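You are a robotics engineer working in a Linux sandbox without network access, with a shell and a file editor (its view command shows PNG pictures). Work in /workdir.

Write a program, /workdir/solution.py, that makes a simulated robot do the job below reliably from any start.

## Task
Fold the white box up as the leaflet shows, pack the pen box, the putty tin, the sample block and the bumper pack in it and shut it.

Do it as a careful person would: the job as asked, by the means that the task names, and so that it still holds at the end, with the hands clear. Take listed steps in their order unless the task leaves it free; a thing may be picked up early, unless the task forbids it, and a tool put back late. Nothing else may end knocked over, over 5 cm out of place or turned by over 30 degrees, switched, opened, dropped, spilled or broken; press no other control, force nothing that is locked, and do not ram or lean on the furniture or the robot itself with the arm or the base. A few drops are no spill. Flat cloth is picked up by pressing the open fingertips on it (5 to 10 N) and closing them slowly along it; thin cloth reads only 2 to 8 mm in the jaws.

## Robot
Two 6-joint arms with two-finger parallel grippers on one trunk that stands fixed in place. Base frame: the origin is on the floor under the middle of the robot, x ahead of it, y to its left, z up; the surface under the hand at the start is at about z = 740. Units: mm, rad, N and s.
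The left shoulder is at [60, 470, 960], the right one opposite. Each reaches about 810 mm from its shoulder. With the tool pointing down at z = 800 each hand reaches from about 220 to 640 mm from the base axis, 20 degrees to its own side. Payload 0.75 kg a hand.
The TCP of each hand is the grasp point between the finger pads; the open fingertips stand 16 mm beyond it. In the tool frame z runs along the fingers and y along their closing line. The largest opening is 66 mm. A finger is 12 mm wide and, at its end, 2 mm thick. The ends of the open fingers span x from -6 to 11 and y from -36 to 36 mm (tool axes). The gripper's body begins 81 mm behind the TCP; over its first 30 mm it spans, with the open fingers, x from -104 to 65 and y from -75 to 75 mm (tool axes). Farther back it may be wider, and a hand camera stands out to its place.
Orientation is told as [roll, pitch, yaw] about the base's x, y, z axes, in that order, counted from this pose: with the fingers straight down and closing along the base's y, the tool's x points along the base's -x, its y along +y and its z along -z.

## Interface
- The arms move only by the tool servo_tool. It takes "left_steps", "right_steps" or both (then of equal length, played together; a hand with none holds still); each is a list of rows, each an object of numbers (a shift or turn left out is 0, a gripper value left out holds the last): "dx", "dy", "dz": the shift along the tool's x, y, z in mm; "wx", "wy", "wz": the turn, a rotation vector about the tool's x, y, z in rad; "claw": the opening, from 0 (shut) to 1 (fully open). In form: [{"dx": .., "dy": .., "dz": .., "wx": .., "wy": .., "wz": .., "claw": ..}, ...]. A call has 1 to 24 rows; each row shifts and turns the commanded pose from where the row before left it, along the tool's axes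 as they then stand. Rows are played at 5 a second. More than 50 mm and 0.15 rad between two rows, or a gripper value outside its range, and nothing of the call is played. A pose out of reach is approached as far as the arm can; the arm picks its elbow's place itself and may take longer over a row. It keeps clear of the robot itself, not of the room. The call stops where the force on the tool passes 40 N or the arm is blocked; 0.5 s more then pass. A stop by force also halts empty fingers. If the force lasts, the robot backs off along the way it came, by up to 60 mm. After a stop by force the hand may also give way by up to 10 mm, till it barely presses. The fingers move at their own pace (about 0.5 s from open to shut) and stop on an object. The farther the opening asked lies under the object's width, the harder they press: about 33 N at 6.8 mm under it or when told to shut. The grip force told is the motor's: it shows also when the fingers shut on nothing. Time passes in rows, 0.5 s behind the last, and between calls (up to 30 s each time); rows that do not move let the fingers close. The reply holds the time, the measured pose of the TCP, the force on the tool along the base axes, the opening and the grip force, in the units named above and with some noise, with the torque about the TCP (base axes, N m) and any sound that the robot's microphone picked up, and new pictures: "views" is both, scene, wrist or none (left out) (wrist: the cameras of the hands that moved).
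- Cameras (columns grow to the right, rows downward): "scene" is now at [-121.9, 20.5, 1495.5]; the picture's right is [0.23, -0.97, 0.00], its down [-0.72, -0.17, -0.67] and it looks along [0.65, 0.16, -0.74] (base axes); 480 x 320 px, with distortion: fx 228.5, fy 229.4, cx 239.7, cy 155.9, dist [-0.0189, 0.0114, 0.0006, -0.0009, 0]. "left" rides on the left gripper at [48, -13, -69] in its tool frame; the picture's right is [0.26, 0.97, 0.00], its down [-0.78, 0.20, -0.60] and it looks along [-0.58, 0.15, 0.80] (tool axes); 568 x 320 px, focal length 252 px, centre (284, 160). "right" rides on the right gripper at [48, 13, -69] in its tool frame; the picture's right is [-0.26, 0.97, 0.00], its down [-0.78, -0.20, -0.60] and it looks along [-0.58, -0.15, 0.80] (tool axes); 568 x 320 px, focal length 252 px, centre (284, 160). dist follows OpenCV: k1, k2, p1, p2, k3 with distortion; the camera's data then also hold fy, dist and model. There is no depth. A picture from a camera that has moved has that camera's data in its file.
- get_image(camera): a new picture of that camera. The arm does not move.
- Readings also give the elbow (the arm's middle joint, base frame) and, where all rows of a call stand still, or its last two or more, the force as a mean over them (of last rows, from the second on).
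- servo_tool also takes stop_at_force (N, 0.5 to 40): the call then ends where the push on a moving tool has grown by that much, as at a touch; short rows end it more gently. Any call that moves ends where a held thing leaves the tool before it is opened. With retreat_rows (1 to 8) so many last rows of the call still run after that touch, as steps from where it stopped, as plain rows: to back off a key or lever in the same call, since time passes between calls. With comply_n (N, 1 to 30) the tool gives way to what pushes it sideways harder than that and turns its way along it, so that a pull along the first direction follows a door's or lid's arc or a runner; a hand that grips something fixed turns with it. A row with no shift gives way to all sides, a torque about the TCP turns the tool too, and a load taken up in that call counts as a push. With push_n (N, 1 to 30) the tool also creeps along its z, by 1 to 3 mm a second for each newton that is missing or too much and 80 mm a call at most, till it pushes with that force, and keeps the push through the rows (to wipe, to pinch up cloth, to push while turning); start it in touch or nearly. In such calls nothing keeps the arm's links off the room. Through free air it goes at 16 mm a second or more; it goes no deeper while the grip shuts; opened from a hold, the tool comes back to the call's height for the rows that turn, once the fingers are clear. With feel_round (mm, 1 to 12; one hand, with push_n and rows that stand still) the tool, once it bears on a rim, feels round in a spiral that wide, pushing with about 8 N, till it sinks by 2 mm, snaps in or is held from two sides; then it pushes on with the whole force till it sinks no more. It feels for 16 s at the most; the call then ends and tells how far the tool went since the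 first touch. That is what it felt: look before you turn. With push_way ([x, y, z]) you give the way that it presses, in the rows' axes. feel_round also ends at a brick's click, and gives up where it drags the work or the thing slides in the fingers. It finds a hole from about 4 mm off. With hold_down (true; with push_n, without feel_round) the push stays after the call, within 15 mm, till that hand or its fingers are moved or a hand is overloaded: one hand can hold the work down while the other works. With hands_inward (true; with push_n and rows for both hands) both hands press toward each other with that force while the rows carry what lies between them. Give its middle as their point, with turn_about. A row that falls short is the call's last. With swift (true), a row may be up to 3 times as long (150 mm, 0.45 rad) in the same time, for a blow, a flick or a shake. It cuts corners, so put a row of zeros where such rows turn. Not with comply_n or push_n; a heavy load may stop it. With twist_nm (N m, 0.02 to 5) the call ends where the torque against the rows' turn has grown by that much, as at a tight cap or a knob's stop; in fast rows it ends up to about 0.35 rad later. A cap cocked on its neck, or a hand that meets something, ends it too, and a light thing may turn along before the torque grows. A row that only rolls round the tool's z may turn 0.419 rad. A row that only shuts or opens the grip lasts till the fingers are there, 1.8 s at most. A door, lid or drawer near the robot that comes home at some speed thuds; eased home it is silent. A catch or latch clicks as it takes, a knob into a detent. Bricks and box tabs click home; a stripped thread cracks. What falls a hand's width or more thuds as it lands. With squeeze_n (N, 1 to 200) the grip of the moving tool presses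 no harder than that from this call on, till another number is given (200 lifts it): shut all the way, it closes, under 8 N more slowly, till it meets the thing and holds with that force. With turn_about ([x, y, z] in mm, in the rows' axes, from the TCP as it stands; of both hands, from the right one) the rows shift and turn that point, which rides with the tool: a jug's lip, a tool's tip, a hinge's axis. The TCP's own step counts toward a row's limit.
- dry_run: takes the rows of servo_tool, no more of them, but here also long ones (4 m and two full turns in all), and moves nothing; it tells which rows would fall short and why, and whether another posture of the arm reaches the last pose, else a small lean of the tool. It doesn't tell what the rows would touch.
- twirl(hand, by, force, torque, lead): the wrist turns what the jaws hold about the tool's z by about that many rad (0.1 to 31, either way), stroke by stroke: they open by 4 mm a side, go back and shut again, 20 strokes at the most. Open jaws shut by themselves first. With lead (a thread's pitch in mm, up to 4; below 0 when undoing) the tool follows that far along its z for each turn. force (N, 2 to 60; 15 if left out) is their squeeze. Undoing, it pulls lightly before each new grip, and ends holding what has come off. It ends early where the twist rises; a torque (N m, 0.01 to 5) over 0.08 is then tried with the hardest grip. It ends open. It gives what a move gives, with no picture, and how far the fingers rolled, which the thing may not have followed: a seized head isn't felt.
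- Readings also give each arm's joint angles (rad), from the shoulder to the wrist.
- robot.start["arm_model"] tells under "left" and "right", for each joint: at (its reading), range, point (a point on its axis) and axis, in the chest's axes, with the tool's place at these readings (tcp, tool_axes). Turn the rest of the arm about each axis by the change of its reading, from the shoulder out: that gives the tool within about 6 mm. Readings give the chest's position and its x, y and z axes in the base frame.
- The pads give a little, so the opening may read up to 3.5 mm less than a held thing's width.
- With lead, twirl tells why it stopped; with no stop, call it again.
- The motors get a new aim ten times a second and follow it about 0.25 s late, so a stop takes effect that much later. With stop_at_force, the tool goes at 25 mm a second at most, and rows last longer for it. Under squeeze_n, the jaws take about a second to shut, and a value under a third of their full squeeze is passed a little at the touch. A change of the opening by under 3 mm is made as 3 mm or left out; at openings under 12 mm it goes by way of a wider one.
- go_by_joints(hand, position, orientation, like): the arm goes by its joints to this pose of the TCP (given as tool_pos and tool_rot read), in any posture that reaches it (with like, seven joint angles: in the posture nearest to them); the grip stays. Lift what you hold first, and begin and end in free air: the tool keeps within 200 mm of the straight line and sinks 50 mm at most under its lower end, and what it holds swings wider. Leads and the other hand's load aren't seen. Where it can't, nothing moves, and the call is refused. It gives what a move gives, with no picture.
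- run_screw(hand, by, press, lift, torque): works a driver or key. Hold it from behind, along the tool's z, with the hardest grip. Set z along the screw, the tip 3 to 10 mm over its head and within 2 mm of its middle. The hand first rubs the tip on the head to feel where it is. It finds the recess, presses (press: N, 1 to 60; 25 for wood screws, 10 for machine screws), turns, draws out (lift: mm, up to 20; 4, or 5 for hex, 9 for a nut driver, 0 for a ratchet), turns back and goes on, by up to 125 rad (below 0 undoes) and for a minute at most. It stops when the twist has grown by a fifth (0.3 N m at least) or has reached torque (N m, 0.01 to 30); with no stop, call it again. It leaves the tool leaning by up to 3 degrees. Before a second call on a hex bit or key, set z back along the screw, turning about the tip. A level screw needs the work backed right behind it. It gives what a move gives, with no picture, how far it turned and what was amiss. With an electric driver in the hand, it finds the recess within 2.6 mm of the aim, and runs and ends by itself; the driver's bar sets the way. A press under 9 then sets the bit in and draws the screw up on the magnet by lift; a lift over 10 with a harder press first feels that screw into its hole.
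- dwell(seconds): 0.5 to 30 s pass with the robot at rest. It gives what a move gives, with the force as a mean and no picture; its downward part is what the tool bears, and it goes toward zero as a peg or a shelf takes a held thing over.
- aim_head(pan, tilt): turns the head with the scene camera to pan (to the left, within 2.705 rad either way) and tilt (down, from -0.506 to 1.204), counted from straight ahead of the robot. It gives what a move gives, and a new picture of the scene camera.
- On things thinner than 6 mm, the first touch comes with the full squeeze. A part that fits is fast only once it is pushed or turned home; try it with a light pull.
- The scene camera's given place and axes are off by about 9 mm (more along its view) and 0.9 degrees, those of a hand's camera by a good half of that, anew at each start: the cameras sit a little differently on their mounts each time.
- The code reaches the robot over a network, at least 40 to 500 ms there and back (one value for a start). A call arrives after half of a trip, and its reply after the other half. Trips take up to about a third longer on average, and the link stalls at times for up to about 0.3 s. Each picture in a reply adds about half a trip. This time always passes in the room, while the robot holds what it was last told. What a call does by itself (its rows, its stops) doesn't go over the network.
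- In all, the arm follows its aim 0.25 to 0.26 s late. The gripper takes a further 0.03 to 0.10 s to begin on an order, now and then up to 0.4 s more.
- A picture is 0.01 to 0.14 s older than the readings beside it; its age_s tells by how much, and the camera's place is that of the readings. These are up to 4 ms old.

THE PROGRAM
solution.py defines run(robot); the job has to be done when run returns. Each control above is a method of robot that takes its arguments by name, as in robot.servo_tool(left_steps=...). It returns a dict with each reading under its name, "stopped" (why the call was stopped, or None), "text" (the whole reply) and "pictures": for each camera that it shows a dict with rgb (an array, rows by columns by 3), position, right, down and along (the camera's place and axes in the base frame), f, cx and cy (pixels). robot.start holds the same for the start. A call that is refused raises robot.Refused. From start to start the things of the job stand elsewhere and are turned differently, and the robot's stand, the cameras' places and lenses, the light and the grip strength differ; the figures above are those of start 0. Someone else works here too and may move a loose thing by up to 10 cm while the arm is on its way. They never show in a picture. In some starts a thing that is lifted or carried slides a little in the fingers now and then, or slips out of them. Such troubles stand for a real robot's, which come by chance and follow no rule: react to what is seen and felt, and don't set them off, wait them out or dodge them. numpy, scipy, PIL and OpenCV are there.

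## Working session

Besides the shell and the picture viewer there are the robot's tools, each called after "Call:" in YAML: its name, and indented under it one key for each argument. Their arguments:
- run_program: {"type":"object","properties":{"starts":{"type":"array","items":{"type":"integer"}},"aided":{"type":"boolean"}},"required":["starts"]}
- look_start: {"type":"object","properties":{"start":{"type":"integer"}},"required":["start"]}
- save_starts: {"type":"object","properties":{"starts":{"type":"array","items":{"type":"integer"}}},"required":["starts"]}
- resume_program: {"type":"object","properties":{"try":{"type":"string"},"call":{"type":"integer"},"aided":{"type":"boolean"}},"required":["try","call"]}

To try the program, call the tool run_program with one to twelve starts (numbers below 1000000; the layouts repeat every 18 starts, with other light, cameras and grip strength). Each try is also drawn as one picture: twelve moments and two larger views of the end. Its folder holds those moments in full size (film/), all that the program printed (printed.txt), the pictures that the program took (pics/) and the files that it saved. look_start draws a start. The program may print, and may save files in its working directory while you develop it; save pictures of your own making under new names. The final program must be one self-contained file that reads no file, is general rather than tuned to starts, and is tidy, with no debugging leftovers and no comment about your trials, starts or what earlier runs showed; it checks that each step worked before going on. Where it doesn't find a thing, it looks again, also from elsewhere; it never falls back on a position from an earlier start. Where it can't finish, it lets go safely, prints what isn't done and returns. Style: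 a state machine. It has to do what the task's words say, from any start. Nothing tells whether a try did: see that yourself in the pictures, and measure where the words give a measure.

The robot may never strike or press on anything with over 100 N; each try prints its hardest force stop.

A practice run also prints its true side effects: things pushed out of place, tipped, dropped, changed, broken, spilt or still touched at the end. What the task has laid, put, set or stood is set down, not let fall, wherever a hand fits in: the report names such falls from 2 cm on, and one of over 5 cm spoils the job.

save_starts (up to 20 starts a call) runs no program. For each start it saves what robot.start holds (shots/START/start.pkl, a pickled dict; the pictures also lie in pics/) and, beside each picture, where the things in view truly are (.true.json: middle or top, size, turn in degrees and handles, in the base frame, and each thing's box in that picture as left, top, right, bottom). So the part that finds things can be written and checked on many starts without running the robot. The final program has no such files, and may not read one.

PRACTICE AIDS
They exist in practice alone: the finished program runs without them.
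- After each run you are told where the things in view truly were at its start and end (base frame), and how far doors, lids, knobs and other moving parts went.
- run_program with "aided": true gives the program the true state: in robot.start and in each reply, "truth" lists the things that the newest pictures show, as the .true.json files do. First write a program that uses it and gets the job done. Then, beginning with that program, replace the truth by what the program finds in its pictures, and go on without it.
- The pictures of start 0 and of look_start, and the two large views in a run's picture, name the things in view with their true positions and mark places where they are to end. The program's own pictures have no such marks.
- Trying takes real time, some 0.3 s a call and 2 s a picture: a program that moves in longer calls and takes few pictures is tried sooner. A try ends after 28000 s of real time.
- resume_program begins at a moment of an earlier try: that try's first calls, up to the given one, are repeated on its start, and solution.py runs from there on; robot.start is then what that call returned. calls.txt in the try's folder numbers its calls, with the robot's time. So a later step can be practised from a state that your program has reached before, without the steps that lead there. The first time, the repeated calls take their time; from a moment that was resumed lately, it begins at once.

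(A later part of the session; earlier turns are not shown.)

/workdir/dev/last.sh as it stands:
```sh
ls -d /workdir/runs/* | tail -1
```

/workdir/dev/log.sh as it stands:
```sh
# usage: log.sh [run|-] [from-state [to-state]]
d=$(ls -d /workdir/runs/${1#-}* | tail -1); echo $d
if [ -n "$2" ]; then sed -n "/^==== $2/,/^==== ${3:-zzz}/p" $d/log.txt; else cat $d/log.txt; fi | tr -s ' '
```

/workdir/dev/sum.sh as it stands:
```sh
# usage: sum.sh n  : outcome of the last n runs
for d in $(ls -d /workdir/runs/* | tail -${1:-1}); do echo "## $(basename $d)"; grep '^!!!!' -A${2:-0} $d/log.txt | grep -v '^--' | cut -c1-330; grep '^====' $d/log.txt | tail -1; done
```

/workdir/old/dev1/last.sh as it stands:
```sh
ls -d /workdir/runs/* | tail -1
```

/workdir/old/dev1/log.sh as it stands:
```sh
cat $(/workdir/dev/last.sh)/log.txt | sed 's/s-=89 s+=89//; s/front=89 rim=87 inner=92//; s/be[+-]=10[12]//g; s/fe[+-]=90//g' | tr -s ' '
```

Call:
run_program:
  starts: [3,1,5,0]
  aided: true

```text
start 3: the program ran to its end; ended at 508 s after 249 calls; force stops 0; side effects: kit box front is still touched; kit box inner is still touched; picture: runs/094_start3/film.png
truly, at the start (base frame, mm): white box middle [463.0, -21.0, 741.0], turned 3.0 degrees; pen box middle [423.0, 545.0, 750.0], turned 126.0 degrees; white box inside top [463.0, -20.0, 743.0], turned 3.0 degrees; putty tin middle [298.0, 387.0, 750.0], turned 30.0 degrees; sample block middle [692.0, -318.0, 749.0], turned 151.0 degrees; bumper pack middle [443.0, -331.0, 750.0], turned -142.0 degrees; white box left front ear middle [354.0, -150.0, 741.0], turned to -0.0 degrees (shut 90.0, open 0.0); white box left side middle [347.0, -28.0, 741.0], turned to 0.0 degrees (shut 90.0, open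 0.0); white box front wall middle [470.0, -142.0, 741.0], turned to -0.0 degrees (shut 90.0, open 0.0); white box wall top middle [471.0, -170.0, 741.0], turned to -0.0 degrees (shut 90.0, open 0.0); white box inner wall middle [473.0, -198.0, 741.0], turned to 0.0 degrees (shut 90.0, open 0.0); white box left lid wing middle [343.0, 213.0, 741.0], turned to 0.0 degrees (shut 90.0, open 0.0); white box left back ear middle [340.0, 93.0, 741.0], turned to 0.0 degrees (shut 90.0, open 0.0); white box lid middle [449.0, 216.0, 741.0], turned to 0.0 degrees (shut 90.0, open 0.0); white box back wall middle [456.0, 100.0, 741.0], turned to -0.0 degrees (shut 90.0, open 0.0); white box right front ear middle [586.0, -137.0, 741.0], turned to -0.0 degrees (shut 90.0, open 0.0)
truly, at the end (base frame, mm): white box middle [425.0, -37.0, 789.0], turned 0.0 degrees; pen box middle [423.0, 545.0, 750.0], turned 126.0 degrees; white box inside top [425.0, -35.0, 790.0], turned 0.0 degrees; putty tin middle [298.0, 387.0, 750.0], turned 30.0 degrees; sample block middle [692.0, -318.0, 749.0], turned 151.0 degrees; bumper pack middle [385.0, -352.0, 750.0], turned 180.0 degrees; white box left front ear middle [363.0, -127.0, 825.0], turned to 88.7 degrees (shut 90.0, open 0.0); white box right side middle [517.0, -34.0, 813.0], turned to 89.5 degrees (shut 90.0, open 0.0); white box front wall middle [425.0, -136.0, 825.0], turned to 76.1 degrees (shut 90.0, open 0.0); white box inner wall middle [426.0, -108.0, 847.0], turned to 10.3 degrees (shut 90.0, open 0.0); white box wall top middle [425.0, -135.0, 849.0], turned to 93.4 degrees (shut 90.0, open 0.0); white box right front ear middle [488.0, -127.0, 824.0], turned to 88.7 degrees (shut 90.0, open 0.0); white box left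 side middle [334.0, -34.0, 814.0], turned to 89.5 degrees (shut 90.0, open 0.0); white box right back ear middle [518.0, 86.0, 798.0], turned to -0.5 degrees (shut 90.0, open 0.0); white box back wall middle [426.0, 83.0, 774.0], turned to -0.7 degrees (shut 90.0, open 0.0); white box left back ear middle [334.0, 86.0, 799.0], turned to -0.1 degrees (shut 90.0, open 0.0)
truly, parts that move: white box left front ear turns from 90 (shut) to 0 (open) degrees: -0 at the start, -0.3 to 130 on the way, 88.7 at the end; white box left side turns from 90 (shut) to 0 (open) degrees: 0 at the start, 0 to 122 on the way, 89.5 at the end; white box front wall turns from 90 (shut) to 0 (open) degrees: -0 at the start, -0 to 90.6 on the way, 76.1 at the end; white box wall top turns from 90 (shut) to 0 (open) degrees: -0 at the start, -0.1 to 113.1 on the way, 93.4 at the end; white box inner wall turns from 90 (shut) to 0 (open) degrees: 0 at the start, 0 to 12.5 on the way, 10.3 at the end; white box left lid wing turns from 90 (shut) to 0 (open) degrees: 0 at the start, 0 to 0.1 on the way, 0.1 at the end; white box left back ear turns from 90 (shut) to 0 (open) degrees: 0 at the start, -0.1 to 0 on the way, -0.1 at the end; white box lid turns from 90 (shut) to 0 (open) degrees: 0 at the start, 0 to 1.6 on the way, -0 at the end

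start 1: the program ran to its end; ended at 695 s after 340 calls; force stops 0; side effects: kit box is still touched; picture: runs/094_start1/film.png
truly, at the start (base frame, mm): white box middle [420.0, 46.0, 741.0], turned -162.0 degrees; pen box middle [524.0, 368.0, 750.0], turned 130.0 degrees; white box inside top [421.0, 45.0, 743.0], turned -162.0 degrees; putty tin middle [338.0, 470.0, 750.0], turned -164.0 degrees; sample block middle [397.0, -369.0, 749.0], turned 94.0 degrees; bumper pack middle [302.0, -355.0, 750.0], turned 57.0 degrees; white box right back ear middle [346.0, -104.0, 741.0], turned to 0.0 degrees (shut 90.0, open 0.0); white box inner wall middle [367.0, 215.0, 741.0], turned to 0.0 degrees (shut 90.0, open 0.0); white box wall top middle [375.0, 188.0, 741.0], turned to -0.0 degrees (shut 90.0, open 0.0); white box front wall middle [384.0, 162.0, 741.0], turned to -0.0 degrees (shut 90.0, open 0.0); white box right lid wing middle [391.0, -215.0, 741.0], turned to 0.0 degrees (shut 90.0, open 0.0); white box right front ear middle [273.0, 128.0, 741.0], turned to -0.0 degrees (shut 90.0, open 0.0); white box back wall middle [457.0, -69.0, 741.0], turned to -0.0 degrees (shut 90.0, open 0.0); white box right side middle [309.0, 11.0, 741.0], turned to 0.0 degrees (shut 90.0, open 0.0); white box left front ear middle [494.0, 198.0, 741.0], turned to -0.0 degrees (shut 90.0, open 0.0); white box lid middle [492.0, -180.0, 741.0], turned to 0.0 degrees (shut 90.0, open 0.0)
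truly, at the end (base frame, mm): white box middle [415.0, 14.0, 741.0], turned 178.0 degrees; pen box middle [524.0, 368.0, 750.0], turned 130.0 degrees; white box inside top [415.0, 12.0, 743.0], turned 178.0 degrees; putty tin middle [338.0, 470.0, 750.0], turned -164.0 degrees; sample block middle [387.0, -489.0, 749.0], turned -180.0 degrees; bumper pack middle [532.0, -426.0, 750.0], turned 1.0 degrees; white box inner wall middle [418.0, 104.0, 768.0], turned to 98.5 degrees (shut 90.0, open 0.0); white box front wall middle [418.0, 111.0, 766.0], turned to 89.5 degrees (shut 90.0, open 0.0); white box wall top middle [418.0, 107.0, 791.0], turned to 80.6 degrees (shut 90.0, open 0.0); white box right front ear middle [355.0, 110.0, 767.0], turned to 89.6 degrees (shut 90.0, open 0.0); white box right side middle [323.0, 18.0, 766.0], turned to 88.7 degrees (shut 90.0, open 0.0); white box left side middle [507.0, 11.0, 766.0], turned to 88.7 degrees (shut 90.0, open 0.0); white box left back ear middle [476.0, -87.0, 767.0], turned to 79.3 degrees (shut 90.0, open 0.0); white box right back ear middle [346.0, -83.0, 767.0], turned to 76.3 degrees (shut 90.0, open 0.0); white box back wall middle [410.0, -107.0, 742.0], turned to 0.0 degrees (shut 90.0, open 0.0); white box lid flap middle [402.0, -328.0, 793.0], turned to 1.2 degrees (shut 90.0, open 0.0)
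truly, parts that move: white box right back ear turns from 90 (shut) to 0 (open) degrees: 0 at the start, -0.4 to 131.2 on the way, 76.3 at the end; white box inner wall turns from 90 (shut) to 0 (open) degrees: 0 at the start, 0 to 109.4 on the way, 98.5 at the end; white box wall top turns from 90 (shut) to 0 (open) degrees: -0 at the start, -0.1 to 104.5 on the way, 80.6 at the end; white box front wall turns from 90 (shut) to 0 (open) degrees: -0 at the start, -0 to 90.6 on the way, 89.5 at the end; white box right lid wing turns from 90 (shut) to 0 (open) degrees: 0 at the start, 0 to 0 on the way, 0 at the end; white box right front ear turns from 90 (shut) to 0 (open) degrees: -0 at the start, -0.4 to 116.4 on the way, 89.6 at the end; white box back wall turns from 90 (shut) to 0 (open) degrees: -0 at the start, -0.6 to 16.6 on the way, 0 at the end; white box right side turns from 90 (shut) to 0 (open) degrees: 0 at the start, 0 to 122 on the way, 88.7 at the end

start 5: the program ran to its end; ended at 525 s after 278 calls; force stops 0; side effects: kit box front is still touched; kit box inner is still touched; kit box is still touched; picture: runs/094_start5/film.png
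truly, at the start (base frame, mm): white box middle [433.0, -83.0, 741.0], turned 19.0 degrees; pen box middle [385.0, 372.0, 750.0], turned -86.0 degrees; white box inside top [432.0, -81.0, 743.0], turned 19.0 degrees; putty tin middle [459.0, 350.0, 750.0], turned 170.0 degrees; sample block middle [629.0, -355.0, 749.0], turned 134.0 degrees; bumper pack middle [492.0, -410.0, 750.0], turned -17.0 degrees; white box left front ear middle [362.0, -236.0, 741.0], turned to -0.0 degrees (shut 90.0, open 0.0); white box left side middle [323.0, -120.0, 741.0], turned to 0.0 degrees (shut 90.0, open 0.0); white box front wall middle [472.0, -198.0, 741.0], turned to -0.0 degrees (shut 90.0, open 0.0); white box wall top middle [481.0, -224.0, 741.0], turned to -0.0 degrees (shut 90.0, open 0.0); white box inner wall middle [490.0, -250.0, 741.0], turned to 0.0 degrees (shut 90.0, open 0.0); white box lid middle [357.0, 142.0, 741.0], turned to 0.0 degrees (shut 90.0, open 0.0); white box left lid wing middle [255.0, 111.0, 741.0], turned to 0.0 degrees (shut 90.0, open 0.0); white box lid flap middle [321.0, 247.0, 741.0], turned to 0.0 degrees (shut 90.0, open 0.0); white box back wall middle [394.0, 32.0, 741.0], turned to -0.0 degrees (shut 90.0, open 0.0); white box right lid wing middle [456.0, 179.0, 741.0], turned to 0.0 degrees (shut 90.0, open 0.0)
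truly, at the end (base frame, mm): white box middle [413.0, -33.0, 796.0], turned -1.0 degrees; pen box middle [385.0, 465.0, 750.0], turned -180.0 degrees; white box inside top [413.0, -31.0, 797.0], turned -1.0 degrees; putty tin middle [545.0, 385.0, 750.0], turned -179.0 degrees; sample block middle [629.0, -355.0, 749.0], turned 134.0 degrees; bumper pack middle [492.0, -410.0, 750.0], turned -17.0 degrees; white box right side middle [505.0, -34.0, 819.0], turned to 89.8 degrees (shut 90.0, open 0.0); white box left front ear middle [349.0, -125.0, 824.0], turned to 89.2 degrees (shut 90.0, open 0.0); white box inner wall middle [412.0, -105.0, 842.0], turned to 18.7 degrees (shut 90.0, open 0.0); white box front wall middle [411.0, -132.0, 823.0], turned to 82.4 degrees (shut 90.0, open 0.0); white box wall top middle [412.0, -131.0, 847.0], turned to 90.5 degrees (shut 90.0, open 0.0); white box right front ear middle [474.0, -127.0, 822.0], turned to 89.2 degrees (shut 90.0, open 0.0); white box left side middle [322.0, -30.0, 822.0], turned to 89.8 degrees (shut 90.0, open 0.0); white box right back ear middle [507.0, 86.0, 816.0], turned to 0.1 degrees (shut 90.0, open 0.0); white box back wall middle [416.0, 88.0, 793.0], turned to -1.2 degrees (shut 90.0, open 0.0); white box left back ear middle [324.0, 90.0, 819.0], turned to -0.3 degrees (shut 90.0, open 0.0)
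truly, parts that move: white box left front ear turns from 90 (shut) to 0 (open) degrees: -0 at the start, -0.5 to 120.5 on the way, 89.2 at the end; white box left side turns from 90 (shut) to 0 (open) degrees: 0 at the start, -0.1 to 120.9 on the way, 89.8 at the end; white box front wall turns from 90 (shut) to 0 (open) degrees: -0 at the start, -0 to 90.5 on the way, 82.4 at the end; white box wall top turns from 90 (shut) to 0 (open) degrees: -0 at the start, -0.1 to 106.2 on the way, 90.5 at the end; white box inner wall turns from 90 (shut) to 0 (open) degrees: 0 at the start, 0 to 18.7 on the way, 18.7 at the end; white box lid turns from 90 (shut) to 0 (open) degrees: 0 at the start, -0.3 to 1.9 on the way, -0.3 at the end; white box left lid wing turns from 90 (shut) to 0 (open) degrees: 0 at the start, -0.1 to 0.1 on the way, 0.1 at the end; white box lid flap turns from 90 (shut) to 0 (open) degrees: 0 at the start, -0.1 to 0 on the way, -0 at the end

start 0: the program ran to its end; ended at 419 s after 223 calls; force stops 1, the hardest at 54 N; side effects: kit box front is still touched; kit box left side is still touched; kit box inner is still touched; picture: runs/094_start0/film.png
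truly, at the start (base frame, mm): white box middle [377.0, 105.0, 741.0], turned -38.0 degrees; pen box middle [486.0, 497.0, 750.0], turned 9.0 degrees; white box inside top [378.0, 106.0, 743.0], turned -38.0 degrees; putty tin middle [321.0, 490.0, 750.0], turned 25.0 degrees; sample block middle [360.0, -306.0, 749.0], turned 68.0 degrees; bumper pack middle [532.0, -278.0, 750.0], turned 167.0 degrees; white box right front ear middle [394.0, -63.0, 741.0], turned to -0.0 degrees (shut 90.0, open 0.0); white box wall top middle [286.0, -13.0, 741.0], turned to -0.0 degrees (shut 90.0, open 0.0); white box front wall middle [303.0, 9.0, 741.0], turned to -0.0 degrees (shut 90.0, open 0.0); white box inner wall middle [269.0, -35.0, 741.0], turned to 0.0 degrees (shut 90.0, open 0.0); white box right side middle [469.0, 33.0, 741.0], turned to 0.0 degrees (shut 90.0, open 0.0); white box left front ear middle [210.0, 79.0, 741.0], turned to -0.0 degrees (shut 90.0, open 0.0); white box left back ear middle [360.0, 271.0, 741.0], turned to 0.0 degrees (shut 90.0, open 0.0); white box left side middle [285.0, 176.0, 741.0], turned to 0.0 degrees (shut 90.0, open 0.0); white box left lid wing middle [441.0, 360.0, 741.0], turned to 0.0 degrees (shut 90.0, open 0.0); white box right back ear middle [543.0, 129.0, 741.0], turned to 0.0 degrees (shut 90.0, open 0.0)
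truly, at the end (base frame, mm): white box middle [404.0, -1.0, 742.0], turned 1.0 degrees; pen box middle [486.0, 497.0, 750.0], turned 9.0 degrees; putty tin middle [321.0, 490.0, 750.0], turned 25.0 degrees; sample block middle [375.0, -351.0, 749.0], turned 0.0 degrees; bumper pack middle [532.0, -278.0, 750.0], turned 167.0 degrees; white box left front ear middle [342.0, -97.0, 769.0], turned to 88.1 degrees (shut 90.0, open 0.0); white box front wall middle [407.0, -102.0, 766.0], turned to 80.5 degrees (shut 90.0, open 0.0); white box wall top middle [407.0, -103.0, 792.0], turned to 57.0 degrees (shut 90.0, open 0.0); white box inner wall middle [406.0, -83.0, 810.0], turned to 1.2 degrees (shut 90.0, open 0.0); white box left side middle [310.0, -4.0, 766.0], turned to 84.3 degrees (shut 90.0, open 0.0); white box left back ear middle [307.0, 117.0, 766.0], turned to -0.1 degrees (shut 90.0, open 0.0); white box back wall middle [401.0, 120.0, 742.0], turned to -0.0 degrees (shut 90.0, open 0.0); white box right front ear middle [482.0, -89.0, 776.0], turned to 96.9 degrees (shut 90.0, open 0.0); white box right side middle [506.0, 1.0, 764.0], turned to 64.6 degrees (shut 90.0, open 0.0); white box left lid wing middle [292.0, 237.0, 742.0], turned to 0.0 degrees (shut 90.0, open 0.0); white box right back ear middle [503.0, 122.0, 764.0], turned to 0.2 degrees (shut 90.0, open 0.0)
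truly, parts that move: white box right front ear turns from 90 (shut) to 0 (open) degrees: -0 at the start, -0 to 118.6 on the way, 96.9 at the end; white box wall top turns from 90 (shut) to 0 (open) degrees: -0 at the start, -0.1 to 99.2 on the way, 57 at the end; white box front wall turns from 90 (shut) to 0 (open) degrees: -0 at the start, -0 to 90.3 on the way, 80.5 at the end; white box inner wall turns from 90 (shut) to 0 (open) degrees: 0 at the start, 0 to 12.2 on the way, 1.2 at the end; white box right side turns from 90 (shut) to 0 (open) degrees: 0 at the start, 0 to 117.3 on the way, 64.6 at the end; white box left front ear turns from 90 (shut) to 0 (open) degrees: -0 at the start, -0 to 121.4 on the way, 88.1 at the end; white box left back ear turns from 90 (shut) to 0 (open) degrees: 0 at the start, -0.1 to 0 on the way, -0.1 at the end; white box left side turns from 90 (shut) to 0 (open) degrees: 0 at the start, 0 to 120.9 on the way, 84.3 at the end
```

```bash
cd /workdir; bash dev/sum.sh 4
```

```text
## 094_start0
!!!! roll_front 220 Stopped('stopped in row 1 (left hand): the force on the tool passed its limit at 54 N (the readings are from after the stop); the commanded pose is now the measured one') ['roll_front:1415', 'follow:372', 'play:357'] ns=87 fs=64 nfe=91 ffe=109 front=90 rim=50 B=(402,-9,y1,t0)
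==== roll_front call 194 t 382 ns=65 fs=63 nfe=70 ffe=68 front=18 rim=58 B=(402,-12,y1,t0)
## 094_start1
!!!! raise_back 337 Trouble("the back wall doesn't come up") ['raise_back:1500', 'require:990'] fs=89 ns=89 ffe=90 nfe=90 fbe=79 nbe=76 front=90 rim=81 inner=98 lid=15 B=(415,14,y178,t0)
==== raise_back call 305 t 632 fs=89 ns=89 ffe=90 nfe=90 fbe=79 nbe=76 front=90 rim=80 inner=98 B=(415,13,y178,t0)
## 094_start3
!!!! roll_front 246 Trouble('the inner wall is not rolled over the ears') ['roll_front:1448', 'require:990'] ns=90 fs=90 nfe=89 ffe=89 front=76 rim=93 inner=10 B=(425,-37,y0,t7)
==== roll_front call 186 t 407 ns=67 fs=63 nfe=76 ffe=69 front=17 rim=64 B=(424,-16,y0,t0)
## 094_start5
!!!! roll_front 275 Trouble('the inner wall is not rolled over the ears') ['roll_front:1448', 'require:990'] ns=90 fs=90 nfe=89 ffe=89 front=83 rim=90 inner=18 B=(413,-33,y-1,t1)
==== roll_front call 215 t 434 ns=66 fs=66 nfe=69 ffe=74 front=18 rim=61 B=(413,-12,y0,t0)
```

```bash
cd /workdir; bash dev/log.sh 094_start3 roll_front | cut -c1-150 | head -62
```

```text
/workdir/runs/094_start3
==== roll_front call 186 t 407 ns=67 fs=63 nfe=76 ffe=69 front=17 rim=64 B=(424,-16,y0,t0)
 best l roll_front.clamping (-36, 1) 1.0
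 187 L10 -2,58,79 e1,1,0 F0,1,-3 o66 g0 
 188 L22 -74,53,80 e0,-1,0 F0,-1,1 o66 g0 
 189 L9 -99,56,68 e0,0,-1 F0,0,1 o66 g0 
 190 L8 -99,55,10 e0,-1,0 F-1,2,2 o66 g0 B=(425,-17,y0,t0)
 191 L3 -98,55,8 e0,-1,-2 P0,0,-22 F3,-3,21 o66 g0 
 192 L1 -98,55,8 e0,-1,-2 P0,0,-28 F3,-4,26 o66 g0 
 best r roll_front.raising (-1,) 0.44
 196 R8 -30,-144,93 e0,-1,0 F4,1,-1 o66 g0 B=(424,-16,y0,t0)
 197 R5 -30,-144,59 e0,-1,0 F1,1,2 o66 g0 
 198 R2 -31,-134,21 e-1,-1,0 F-2,-1,1 o66 g0 
 199 R2 -30,-111,20 e0,0,0 P2,2,-2 F-3,-3,2 o66 g0 [l F3,-5,25] 
 200 R1 -30,-108,27 e0,-1,-2 P2,2,-2 F-1,-1,-2 o66 g0 front=20
 201 R2 -30,-103,38 e0,-2,-2 P1,1,0 F0,-1,-5 o66 g0 front=33
 202 R5 -30,-96,40 e0,-5,-2 P1,1,1 F-5,-6,0 o66 g0 front=46
 203 L7 -83,58,6 e-4,2,0 P0,0,-30 F-7,8,32 o26 g0 [r F-2,-5,1] ns=92 nfe=88 front=44 B=(422,-12,y1,t0)
 204 L1 -82,59,6 e-4,3,-1 P0,0,-26 F-6,8,30 o26 g1 
 205 R4 -28,-85,40 e2,-5,-1 P1,2,1 F-4,-8,2 o66 g0 [l F-7,6,29] nfe=89 ffe=73 front=55 B=(423,-12,y1,t0)
 206 R4 -27,-74,41 e3,0,2 P2,4,0 F-4,-8,2 o66 g0 ffe=87 front=70 rim=63
 207 R3 -26,-71,39 e4,-2,2 P1,4,0 F-2,-7,2 o66 g0 ffe=92 front=75 rim=62
 208 R2 -27,-67,36 e3,-1,1 P1,5,-2 F0,-7,2 o66 g0 ffe=100 front=81 rim=60
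 209 R7 -30,-64,6 e0,2,0 P1,5,-22 F2,-3,24 o65 g0 nfe=90 ffe=102 front=83 rim=58 inner=0
 210 R4 -31,-63,4 e-1,2,-1 P0,1,-24 F3,3,22 o60 g8 fs=64 ffe=109 front=88 rim=56
 211 R1 -30,-63,4 e0,3,-1 P0,1,-29 F3,5,27 o60 g7 [l F-4,5,27] ffe=110 front=89
 212 L7 -100,58,8 e-1,2,-1 P0,0,-12 F2,-2,6 o65 g0 [r F4,4,29] ns=85 nfe=92
 213 L8 -99,56,74 e-1,0,0 F-1,1,-3 o66 g0 [r F2,1,25] ns=84
 best l roll_front.poking.<lambda> (20, 0, 0) 1.0
 217 L22 112,52,64 e0,0,0 F-6,5,1 o0 g20 nfe=93
 218 L3 134,61,66 e0,1,0 F-6,5,0 o0 g19 
 219 L4 135,61,37 e1,1,1 F2,0,1 o0 g19 [r F0,2,28] 
 220 L2 121,61,36 e2,1,0 F7,-6,-1 o0 g20 fs=67 ffe=108
 221 L1 114,61,39 e3,1,3 P-1,0,0 F7,-5,-1 o0 g20 fs=76 ffe=102
 222 L1 109,61,40 e4,1,4 P-1,0,-1 F6,-5,0 o0 g20 fs=82 ffe=95
 223 L1 105,61,41 e4,1,5 P-1,0,-2 F7,-4,2 o0 g20 fs=87 ffe=90
 224 L1 100,61,40 e4,1,4 P-1,-1,-4 F8,-3,2 o0 g20 fs=92 nfe=94
 225 L1 100,61,41 e4,1,5 P-1,-1,-4 F5,-3,1 o0 g19 
 226 dwell [l F6,-3,1] 
 227 L10 111,60,69 e0,0,-2 F0,1,-2 o0 g20 fs=88
 best l roll_front.poking.<lambda> (50, -30, -45) 0.43
 228 L12 61,-73,98 e1,0,1 F0,-1,1 o0 g20 fs=87
 229 L3 62,-74,79 e2,0,2 F-3,3,2 o0 g20 nfe=95
 230 L1 59,-69,71 e-1,-2,2 P0,1,0 F2,-3,0 o0 g19 [r F3,4,28] nfe=97 ffe=91 front=90 rim=63 inner=2
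 231 L2 59,-64,60 e-1,-2,3 P-1,2,0 F1,-2,2 o0 g20 ns=86 fs=88 nfe=99 ffe=92 front=91 rim=72 inner=5
 232 L1 59,-62,49 e-1,-1,3 P-1,2,-1 F-6,4,6 o0 g20 ns=89 fs=89 nfe=98 rim=87 inner=6
 233 L1 64,-64,48 e4,-1,13 P0,0,-2 F-11,12,15 o0 g20 [r F4,4,25] ns=90 nfe=97 front=90 rim=89 inner=7 B=(423,-13,y1,t0)
 234 L2 66,-72,48 e6,-4,19 P3,-4,-5 F-13,14,22 o0 g20 ns=89 nfe=96 ffe=91 rim=88 inner=6 B=(425,-14,y-1,t0)
 235 L1 68,-76,48 e8,-3,23 P2,-3,-6 F-15,16,24 o0 g20 nfe=95 inner=7 B=(426,-15,y-1,t0)
 236 L1 70,-80,48 e10,-3,27 P2,-4,-6 F-14,16,25 o0 g19 [r F3,2,27] ffe=90 front=89 B=(427,-16,y-2,t0)
 237 R4 -29,-78,3 e0,3,0 P0,0,-29 F10,13,14 o50 g22 [l F-7,6,19] nfe=90 ffe=89 front=86 rim=91 inner=10 B=(427,-19,y-2,t0)
 238 R4 -32,-84,2 e-2,6,0 P0,0,-29 F9,13,13 o49 g21 nfe=89 front=83 inner=12 B=(424,-25,y-1,t0)
 239 L7 61,-52,66 e1,0,0 F4,-4,-3 o0 g20 [r F5,8,15] ns=90 fs=90 rim=92
 240 R2 -33,-88,2 e-4,4,0 P0,0,-10 F-2,1,3 o49 g21 B=(422,-28,y-1,t0)
 241 R1 -33,-89,2 e-4,4,0 P0,0,-10 F3,5,5 o49 g21 front=82 rim=93 inner=11 B=(422,-30,y0,t0)
 242 R1 -34,-90,3 e-5,5,1 P0,0,-10 F2,6,4 o49 g20 B=(422,-31,y0,t0)
 243 R1 -34,-90,2 e-5,4,0 P0,0,-10 F2,6,4 o49 g21 
 244 dwell [r F1,5,4] 
 245 R4 -30,-92,4 e-1,2,2 F-1,1,-2 o49 g20 B=(425,-33,y0,t0)
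 246 R7 -30,-96,60 e-1,-2,-2 F-1,0,-3 o49 g21 front=76 inner=10 B=(425,-37,y0,t7)
!!!! roll_front 246 Trouble('the inner wall is not rolled over the ears') ['roll_front:1448', 'require:990'] ns=90 fs=90 nfe=89 ffe=89 front=76 rim=93
 247 get_image back=-1
```

```bash
cd /workdir; bash dev/log.sh 094_start1 roll_front lock_front | cut -c1-150 | tail -22;  bash dev/log.sh 094_start5 roll_front | cut -c1-150 | tail -22 | head -16; bash dev/log.sh 094_start0 roll_front | cut -c1-130 | tail -9
```

```text
 244 R11 112,60,69 e0,0,-2 F-1,-1,-3 o0 g24 fs=88 B=(414,8,y178,t0)
 best r roll_front.poking.<lambda> (50, -30, -60) 0.45
 245 R15 62,-72,96 e2,-1,0 F1,0,2 o0 g24 
 246 R3 59,-73,77 e-1,-2,1 F-2,4,3 o0 g25 rim=54 inner=1
 247 R1 60,-65,66 e0,-1,-2 P-1,1,0 F1,-2,2 o0 g24 nfe=94 rim=65 inner=3
 248 R2 60,-61,58 e0,-2,2 P-3,5,2 F1,-2,2 o0 g24 ns=87 nfe=95 rim=73 inner=6
 249 R1 59,-61,48 e-1,-1,4 P-3,6,2 F-3,3,4 o0 g25 fs=89 ns=89 rim=86 inner=8
 250 R1 61,-63,38 e1,0,4 P-2,4,0 F-5,6,6 o0 g25 fs=90 ns=90 nfe=94 rim=96 inner=14
 251 R1 60,-66,31 e0,1,3 P-1,1,-2 F-5,6,7 o0 g25 nfe=93 rim=98 inner=25
 252 R2 60,-71,24 e0,1,0 P3,-4,-5 F-5,6,7 o0 g24 nfe=90 inner=42
 253 R1 61,-75,21 e1,1,0 P3,-4,-5 F-7,7,6 o0 g24 [l F-1,-2,29] inner=53
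 254 L4 -32,-76,3 e-3,4,-1 P0,0,-30 F4,8,17 o42 g4 [r F-5,-5,6] B=(414,9,y179,t0)
 255 L4 -33,-84,3 e-3,5,0 P0,0,-30 F4,10,16 o22 g10 [r F-2,-2,4] fs=89 ns=89 front=89 rim=84 inner=82 B=(414,8,y180,t0)
 256 R7 59,-52,65 e-1,0,-1 F4,-4,-4 o0 g24 [l F4,-9,17] rim=83 B=(414,9,y180,t0)
 257 L3 -31,-88,3 e-2,3,0 P0,0,-10 F0,1,1 o19 g14 fs=88 ns=88 rim=78 inner=89 B=(415,11,y180,t0)
 258 L1 -29,-93,3 e0,0,1 P0,0,-10 F3,5,4 o13 g5 front=90 rim=70 inner=105 B=(416,12,y179,t0)
 259 L1 -30,-94,3 e0,0,1 P0,0,-10 F2,4,5 o8 g20 rim=71 inner=109
 260 L1 -29,-94,3 e0,1,1 P0,0,-10 F3,5,6 o8 g20 
 261 dwell [l F3,-4,4] 
 262 L4 -27,-93,6 e3,1,4 F0,0,-2 o33 g0 fs=89 ns=89 rim=76 inner=103 B=(416,9,y179,t0)
 263 L6 -28,-96,62 e1,-1,0 F0,0,-3 o33 g0 fs=88 rim=78 inner=101
==== lock_front call 264 t 544 fs=88 ns=89 ffe=90 nfe=90 front=90 rim=78 inner=101 B=(416,9,y179,t0)
 258 L3 61,-73,77 e1,-1,0 F-3,4,3 o0 g17 rim=55 inner=1
 259 L1 59,-67,67 e-1,-1,-1 P-1,2,1 F2,-2,1 o0 g17 ns=86 nfe=95 rim=65 inner=4
 260 L2 59,-63,61 e-1,-2,4 P-3,5,2 F0,-1,2 o0 g17 ns=87 nfe=96 rim=72 inner=5
 261 L1 59,-62,49 e-1,-1,4 P-2,4,1 F-5,4,6 o0 g16 ns=89 fs=89 rim=86 inner=7
 262 L1 63,-66,48 e3,-3,13 P-1,2,-1 F-11,12,16 o0 g18 [r F2,3,24] ns=90 rim=89 inner=8 B=(413,-10,y0,t0)
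 263 L1 67,-70,48 e7,-3,20 P1,-1,-6 F-14,14,24 o0 g17 ns=89 nfe=95 B=(415,-11,y-1,t0)
 264 L1 70,-75,48 e10,-3,24 P2,-3,-6 F-14,16,25 o0 g17 nfe=94 rim=90 B=(416,-13,y-2,t0)
 265 L1 72,-79,47 e12,-2,25 P2,-3,-6 F-14,16,24 o0 g17 inner=9 B=(418,-14,y-3,t0)
 266 R4 -30,-79,2 e0,2,-1 P0,0,-30 F9,13,14 o50 g23 [l F-4,4,16] ns=90 fs=90 nfe=89 ffe=89 front=86 rim=94 inner=12 B=(417,-15,y-3,t0)
 267 R4 -32,-84,1 e-2,6,-1 P0,0,-30 F8,13,13 o50 g22 front=85 rim=93 inner=15 B=(414,-21,y-2,t0)
 268 L7 61,-52,65 e1,0,-1 F4,-4,-4 o0 g17 [r F5,9,15] front=84 inner=16 B=(414,-22,y-2,t0)
 269 R3 -34,-89,2 e-3,3,0 P0,0,-10 F0,2,1 o50 g22 rim=92 B=(412,-25,y-2,t0)
 270 R1 -35,-90,1 e-4,3,-1 P0,0,-10 F2,5,3 o50 g20 B=(411,-26,y-1,t0)
 271 R1 -35,-91,2 e-4,4,0 P0,0,-10 F2,6,3 o49 g20 
 272 R1 -35,-91,2 e-4,4,0 P0,0,-10 F2,5,2 o49 g20 inner=17
 273 dwell [r F2,5,2] front=83 rim=91 inner=18 B=(411,-27,y-1,t0)
 215 R3 -27,-69,39 e3,-1,2 P1,3,0 F-2,-8,2 o66 g0 ffe=94 front=80 rim=54 B=(402,-9,y1,t0)
 216 R2 -27,-67,36 e3,-1,1 P1,4,-2 F-1,-7,2 o66 g0 nfe=90 ffe=100 front=84 rim=52
 217 R7 -29,-67,5 e1,-1,0 P1,4,-22 F1,-5,22 o66 g0 fs=64 ffe=101 rim=54
 218 R4 -29,-65,4 e1,0,-1 P0,1,-24 F5,3,22 o61 g9 ffe=108 front=89 rim=51
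 219 R1 -29,-66,4 e1,0,-1 P0,1,-29 F2,3,27 o61 g8 front=90 B=(402,-10,y1,t0)
 220 L7 -85,58,9 e14,1,0 P0,0,-12 F-1,1,0 o30 g0 STOP stopped in row 1 (left hand): the force on the tool passed its limit at 54 N
!!!! roll_front 220 Stopped('stopped in row 1 (left hand): the force on the tool passed its limit at 54 N (the readings are from a
 222 get_image ns=86 nfe=89 ffe=102 front=85 rim=54 B=(403,-5,y2,t0)
 223 get_image ns=85 fs=65 nfe=88 ffe=98 front=82 rim=56 B=(404,-2,y1,t0)
```

```bash
cd /workdir; bash dev/log.sh 094_start0 roll_front | cut -c1-130 | sed -n 7,25p; bash dev/log.sh 094_start1 lock_front | cut -c1-130 | grep -v ' o[0-9]* g[0-9]* $'
```

```text
 198 L8 -98,55,12 e0,-1,3 F-2,2,5 o66 g0 B=(403,-12,y1,t0)
 199 L3 -97,55,11 e1,-1,1 P0,0,-22 F2,-4,22 o66 g0 B=(403,-13,y1,t0)
 200 L1 -98,56,10 e1,0,1 P0,0,-27 F2,-5,25 o65 g0 
 201 get_image [l F2,-5,25] 
 best r roll_front.raising (-1,) 0.4
 204 R8 -30,-143,93 e0,-1,-1 F3,3,-2 o66 g0 [l F2,-4,28] 
 205 R5 -31,-144,58 e-1,-2,-1 F1,0,2 o66 g0 
 206 R2 -31,-132,21 e-1,1,0 F-2,-2,2 o66 g0 
 207 R2 -30,-110,21 e0,0,0 F-3,-2,1 o66 g0 
 208 R1 -30,-108,28 e0,0,-1 F0,0,-3 o66 g0 front=23
 209 R2 -30,-104,37 e0,-3,-3 P-1,-1,1 F-1,0,-6 o66 g0 front=35
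 210 R5 -31,-94,40 e-1,-4,-2 P-1,-1,3 F-3,-4,-2 o66 g0 front=50
 211 L7 -82,59,8 e-3,2,2 P0,0,-29 F-8,9,34 o26 g0 [r F-2,-5,-0] ns=92 nfe=88 front=47 rim=57 B=(401,-9,y1,t0)
 212 L1 -83,60,8 e-3,3,1 P0,0,-24 F-8,10,30 o26 g1 
 213 R4 -30,-86,40 e0,-5,-1 P0,1,2 F-4,-8,2 o66 g0 [l F-8,9,29] nfe=89 ffe=72 front=58
 214 R4 -28,-73,41 e2,0,2 P2,3,1 F-4,-6,1 o66 g0 ffe=88 front=74 rim=55
 215 R3 -27,-69,39 e3,-1,2 P1,3,0 F-2,-8,2 o66 g0 ffe=94 front=80 rim=54 B=(402,-9,y1,t0)
 216 R2 -27,-67,36 e3,-1,1 P1,4,-2 F-1,-7,2 o66 g0 nfe=90 ffe=100 front=84 rim=52
 217 R7 -29,-67,5 e1,-1,0 P1,4,-22 F1,-5,22 o66 g0 fs=64 ffe=101 rim=54
/workdir/runs/094_start1
==== lock_front call 264 t 544 fs=88 ns=89 ffe=90 nfe=90 front=90 rim=78 inner=101 B=(416,9,y179,t0)
 best l lock_front.stroke (-10, 1) 1.0
 273 L4 5,-95,51 e0,-3,-2 P0,0,-24 F0,0,25 o0 g26 heard: click, click fs=89 rim=80 inner=99 back=-1
 274 L7 6,-93,93 e1,-1,0 F1,0,-3 o0 g26 back=0 B=(417,9,y179,t0)
==== fold_back_ears call 279 t 575 fs=89 ns=89 ffe=90 nfe=90 front=90 rim=80 inner=99 B=(417,9,y179,t0)
 best l hold.stroke (45, 30) 0.53
 282 L8 0,-33,6 e1,1,2 F-3,-2,3 o66 g0 B=(417,10,y179,t0)
 283 L3 0,-34,4 e0,0,0 P0,0,-20 F3,6,23 o66 g0 inner=98 B=(415,12,y178,t0)
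 287 R12 -52,217,145 e-1,1,-2 F-3,3,0 o66 g0 [l F2,-5,30] 
 best r fold_ear.stroke ((30, -15),) 0.85
 293 R11 -61,73,29 e-1,1,-1 P-1,-1,0 F-2,3,2 o0 g23 nbe=130
 294 dwell [r F-1,-3,1] nbe=131
 295 R9 -72,124,75 e-1,1,1 F0,1,-2 o0 g23 nbe=76 B=(415,13,y178,t0)
 best r fold_ear.stroke ((10, -15),) 1.0
 296 R9 117,126,73 e2,2,0 F-5,3,1 o0 g23 [l F0,-3,32] 
 298 R11 64,76,29 e4,5,0 P1,-1,0 F-3,5,1 o0 g23 fbe=135
 299 dwell fbe=136
 300 R9 70,124,73 e0,1,-1 F1,0,-2 o0 g22 fbe=79
==== raise_back call 305 t 632 fs=89 ns=89 ffe=90 nfe=90 fbe=79 nbe=76 front=90 rim=80 inner=98 B=(415,13,y178,t0)
 307 R8 -16,288,185 e0,0,2 F4,-4,-1 o66 g0 [l F2,-3,26] 
 best r raise_back.<lambda> (0, 1) 1.0
 314 R4 -4,334,2 e-4,1,-1 P0,-7,-8 F-1,5,18 o66 g1 [l F3,-4,23] B=(415,14,y178,t0)
 315 R10 -5,331,102 e-1,-2,1 F0,0,1 o66 g0 [l F1,-1,27] lid=4 flap=1
 best r sweep_lid.stroke (20, 1) 1.0
 323 R3 0,330,55 e0,1,1 P2,-1,-1 F3,1,-3 o66 g0 lid=10
 324 R4 0,318,98 e0,1,0 P1,-1,-2 F-1,2,-3 o66 g0 lid=16
 325 R5 -1,297,143 e-1,1,-1 P1,-1,-1 F0,1,-2 o66 g0 back=11 lid=22
 326 R5 -1,261,184 e-1,1,-1 P2,-1,-1 F-1,1,-3 o66 g1 back=16 lid=31 flap=2
 327 R6 1,216,217 e1,2,-2 P2,-2,-1 F-3,2,-1 o66 g0 nbe=77 lid=45
 328 R6 1,156,244 e1,0,0 P1,-2,0 F-3,3,-1 o66 g0 back=17 lid=62
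 329 R6 1,90,253 e1,-1,1 P1,-2,0 F-3,5,-2 o66 g0 nbe=76 back=0 lid=15
 331 dwell [r F-3,-5,-2] rim=81
 332 R22 -2,292,197 e-2,1,-2 F-1,-1,-2 o66 g0 flap=1
!!!! raise_back 337 Trouble("the back wall doesn't come up") ['raise_back:1500', 'require:990'] fs=89 ns=89 ffe=90 nfe=90 fbe=79 n
```

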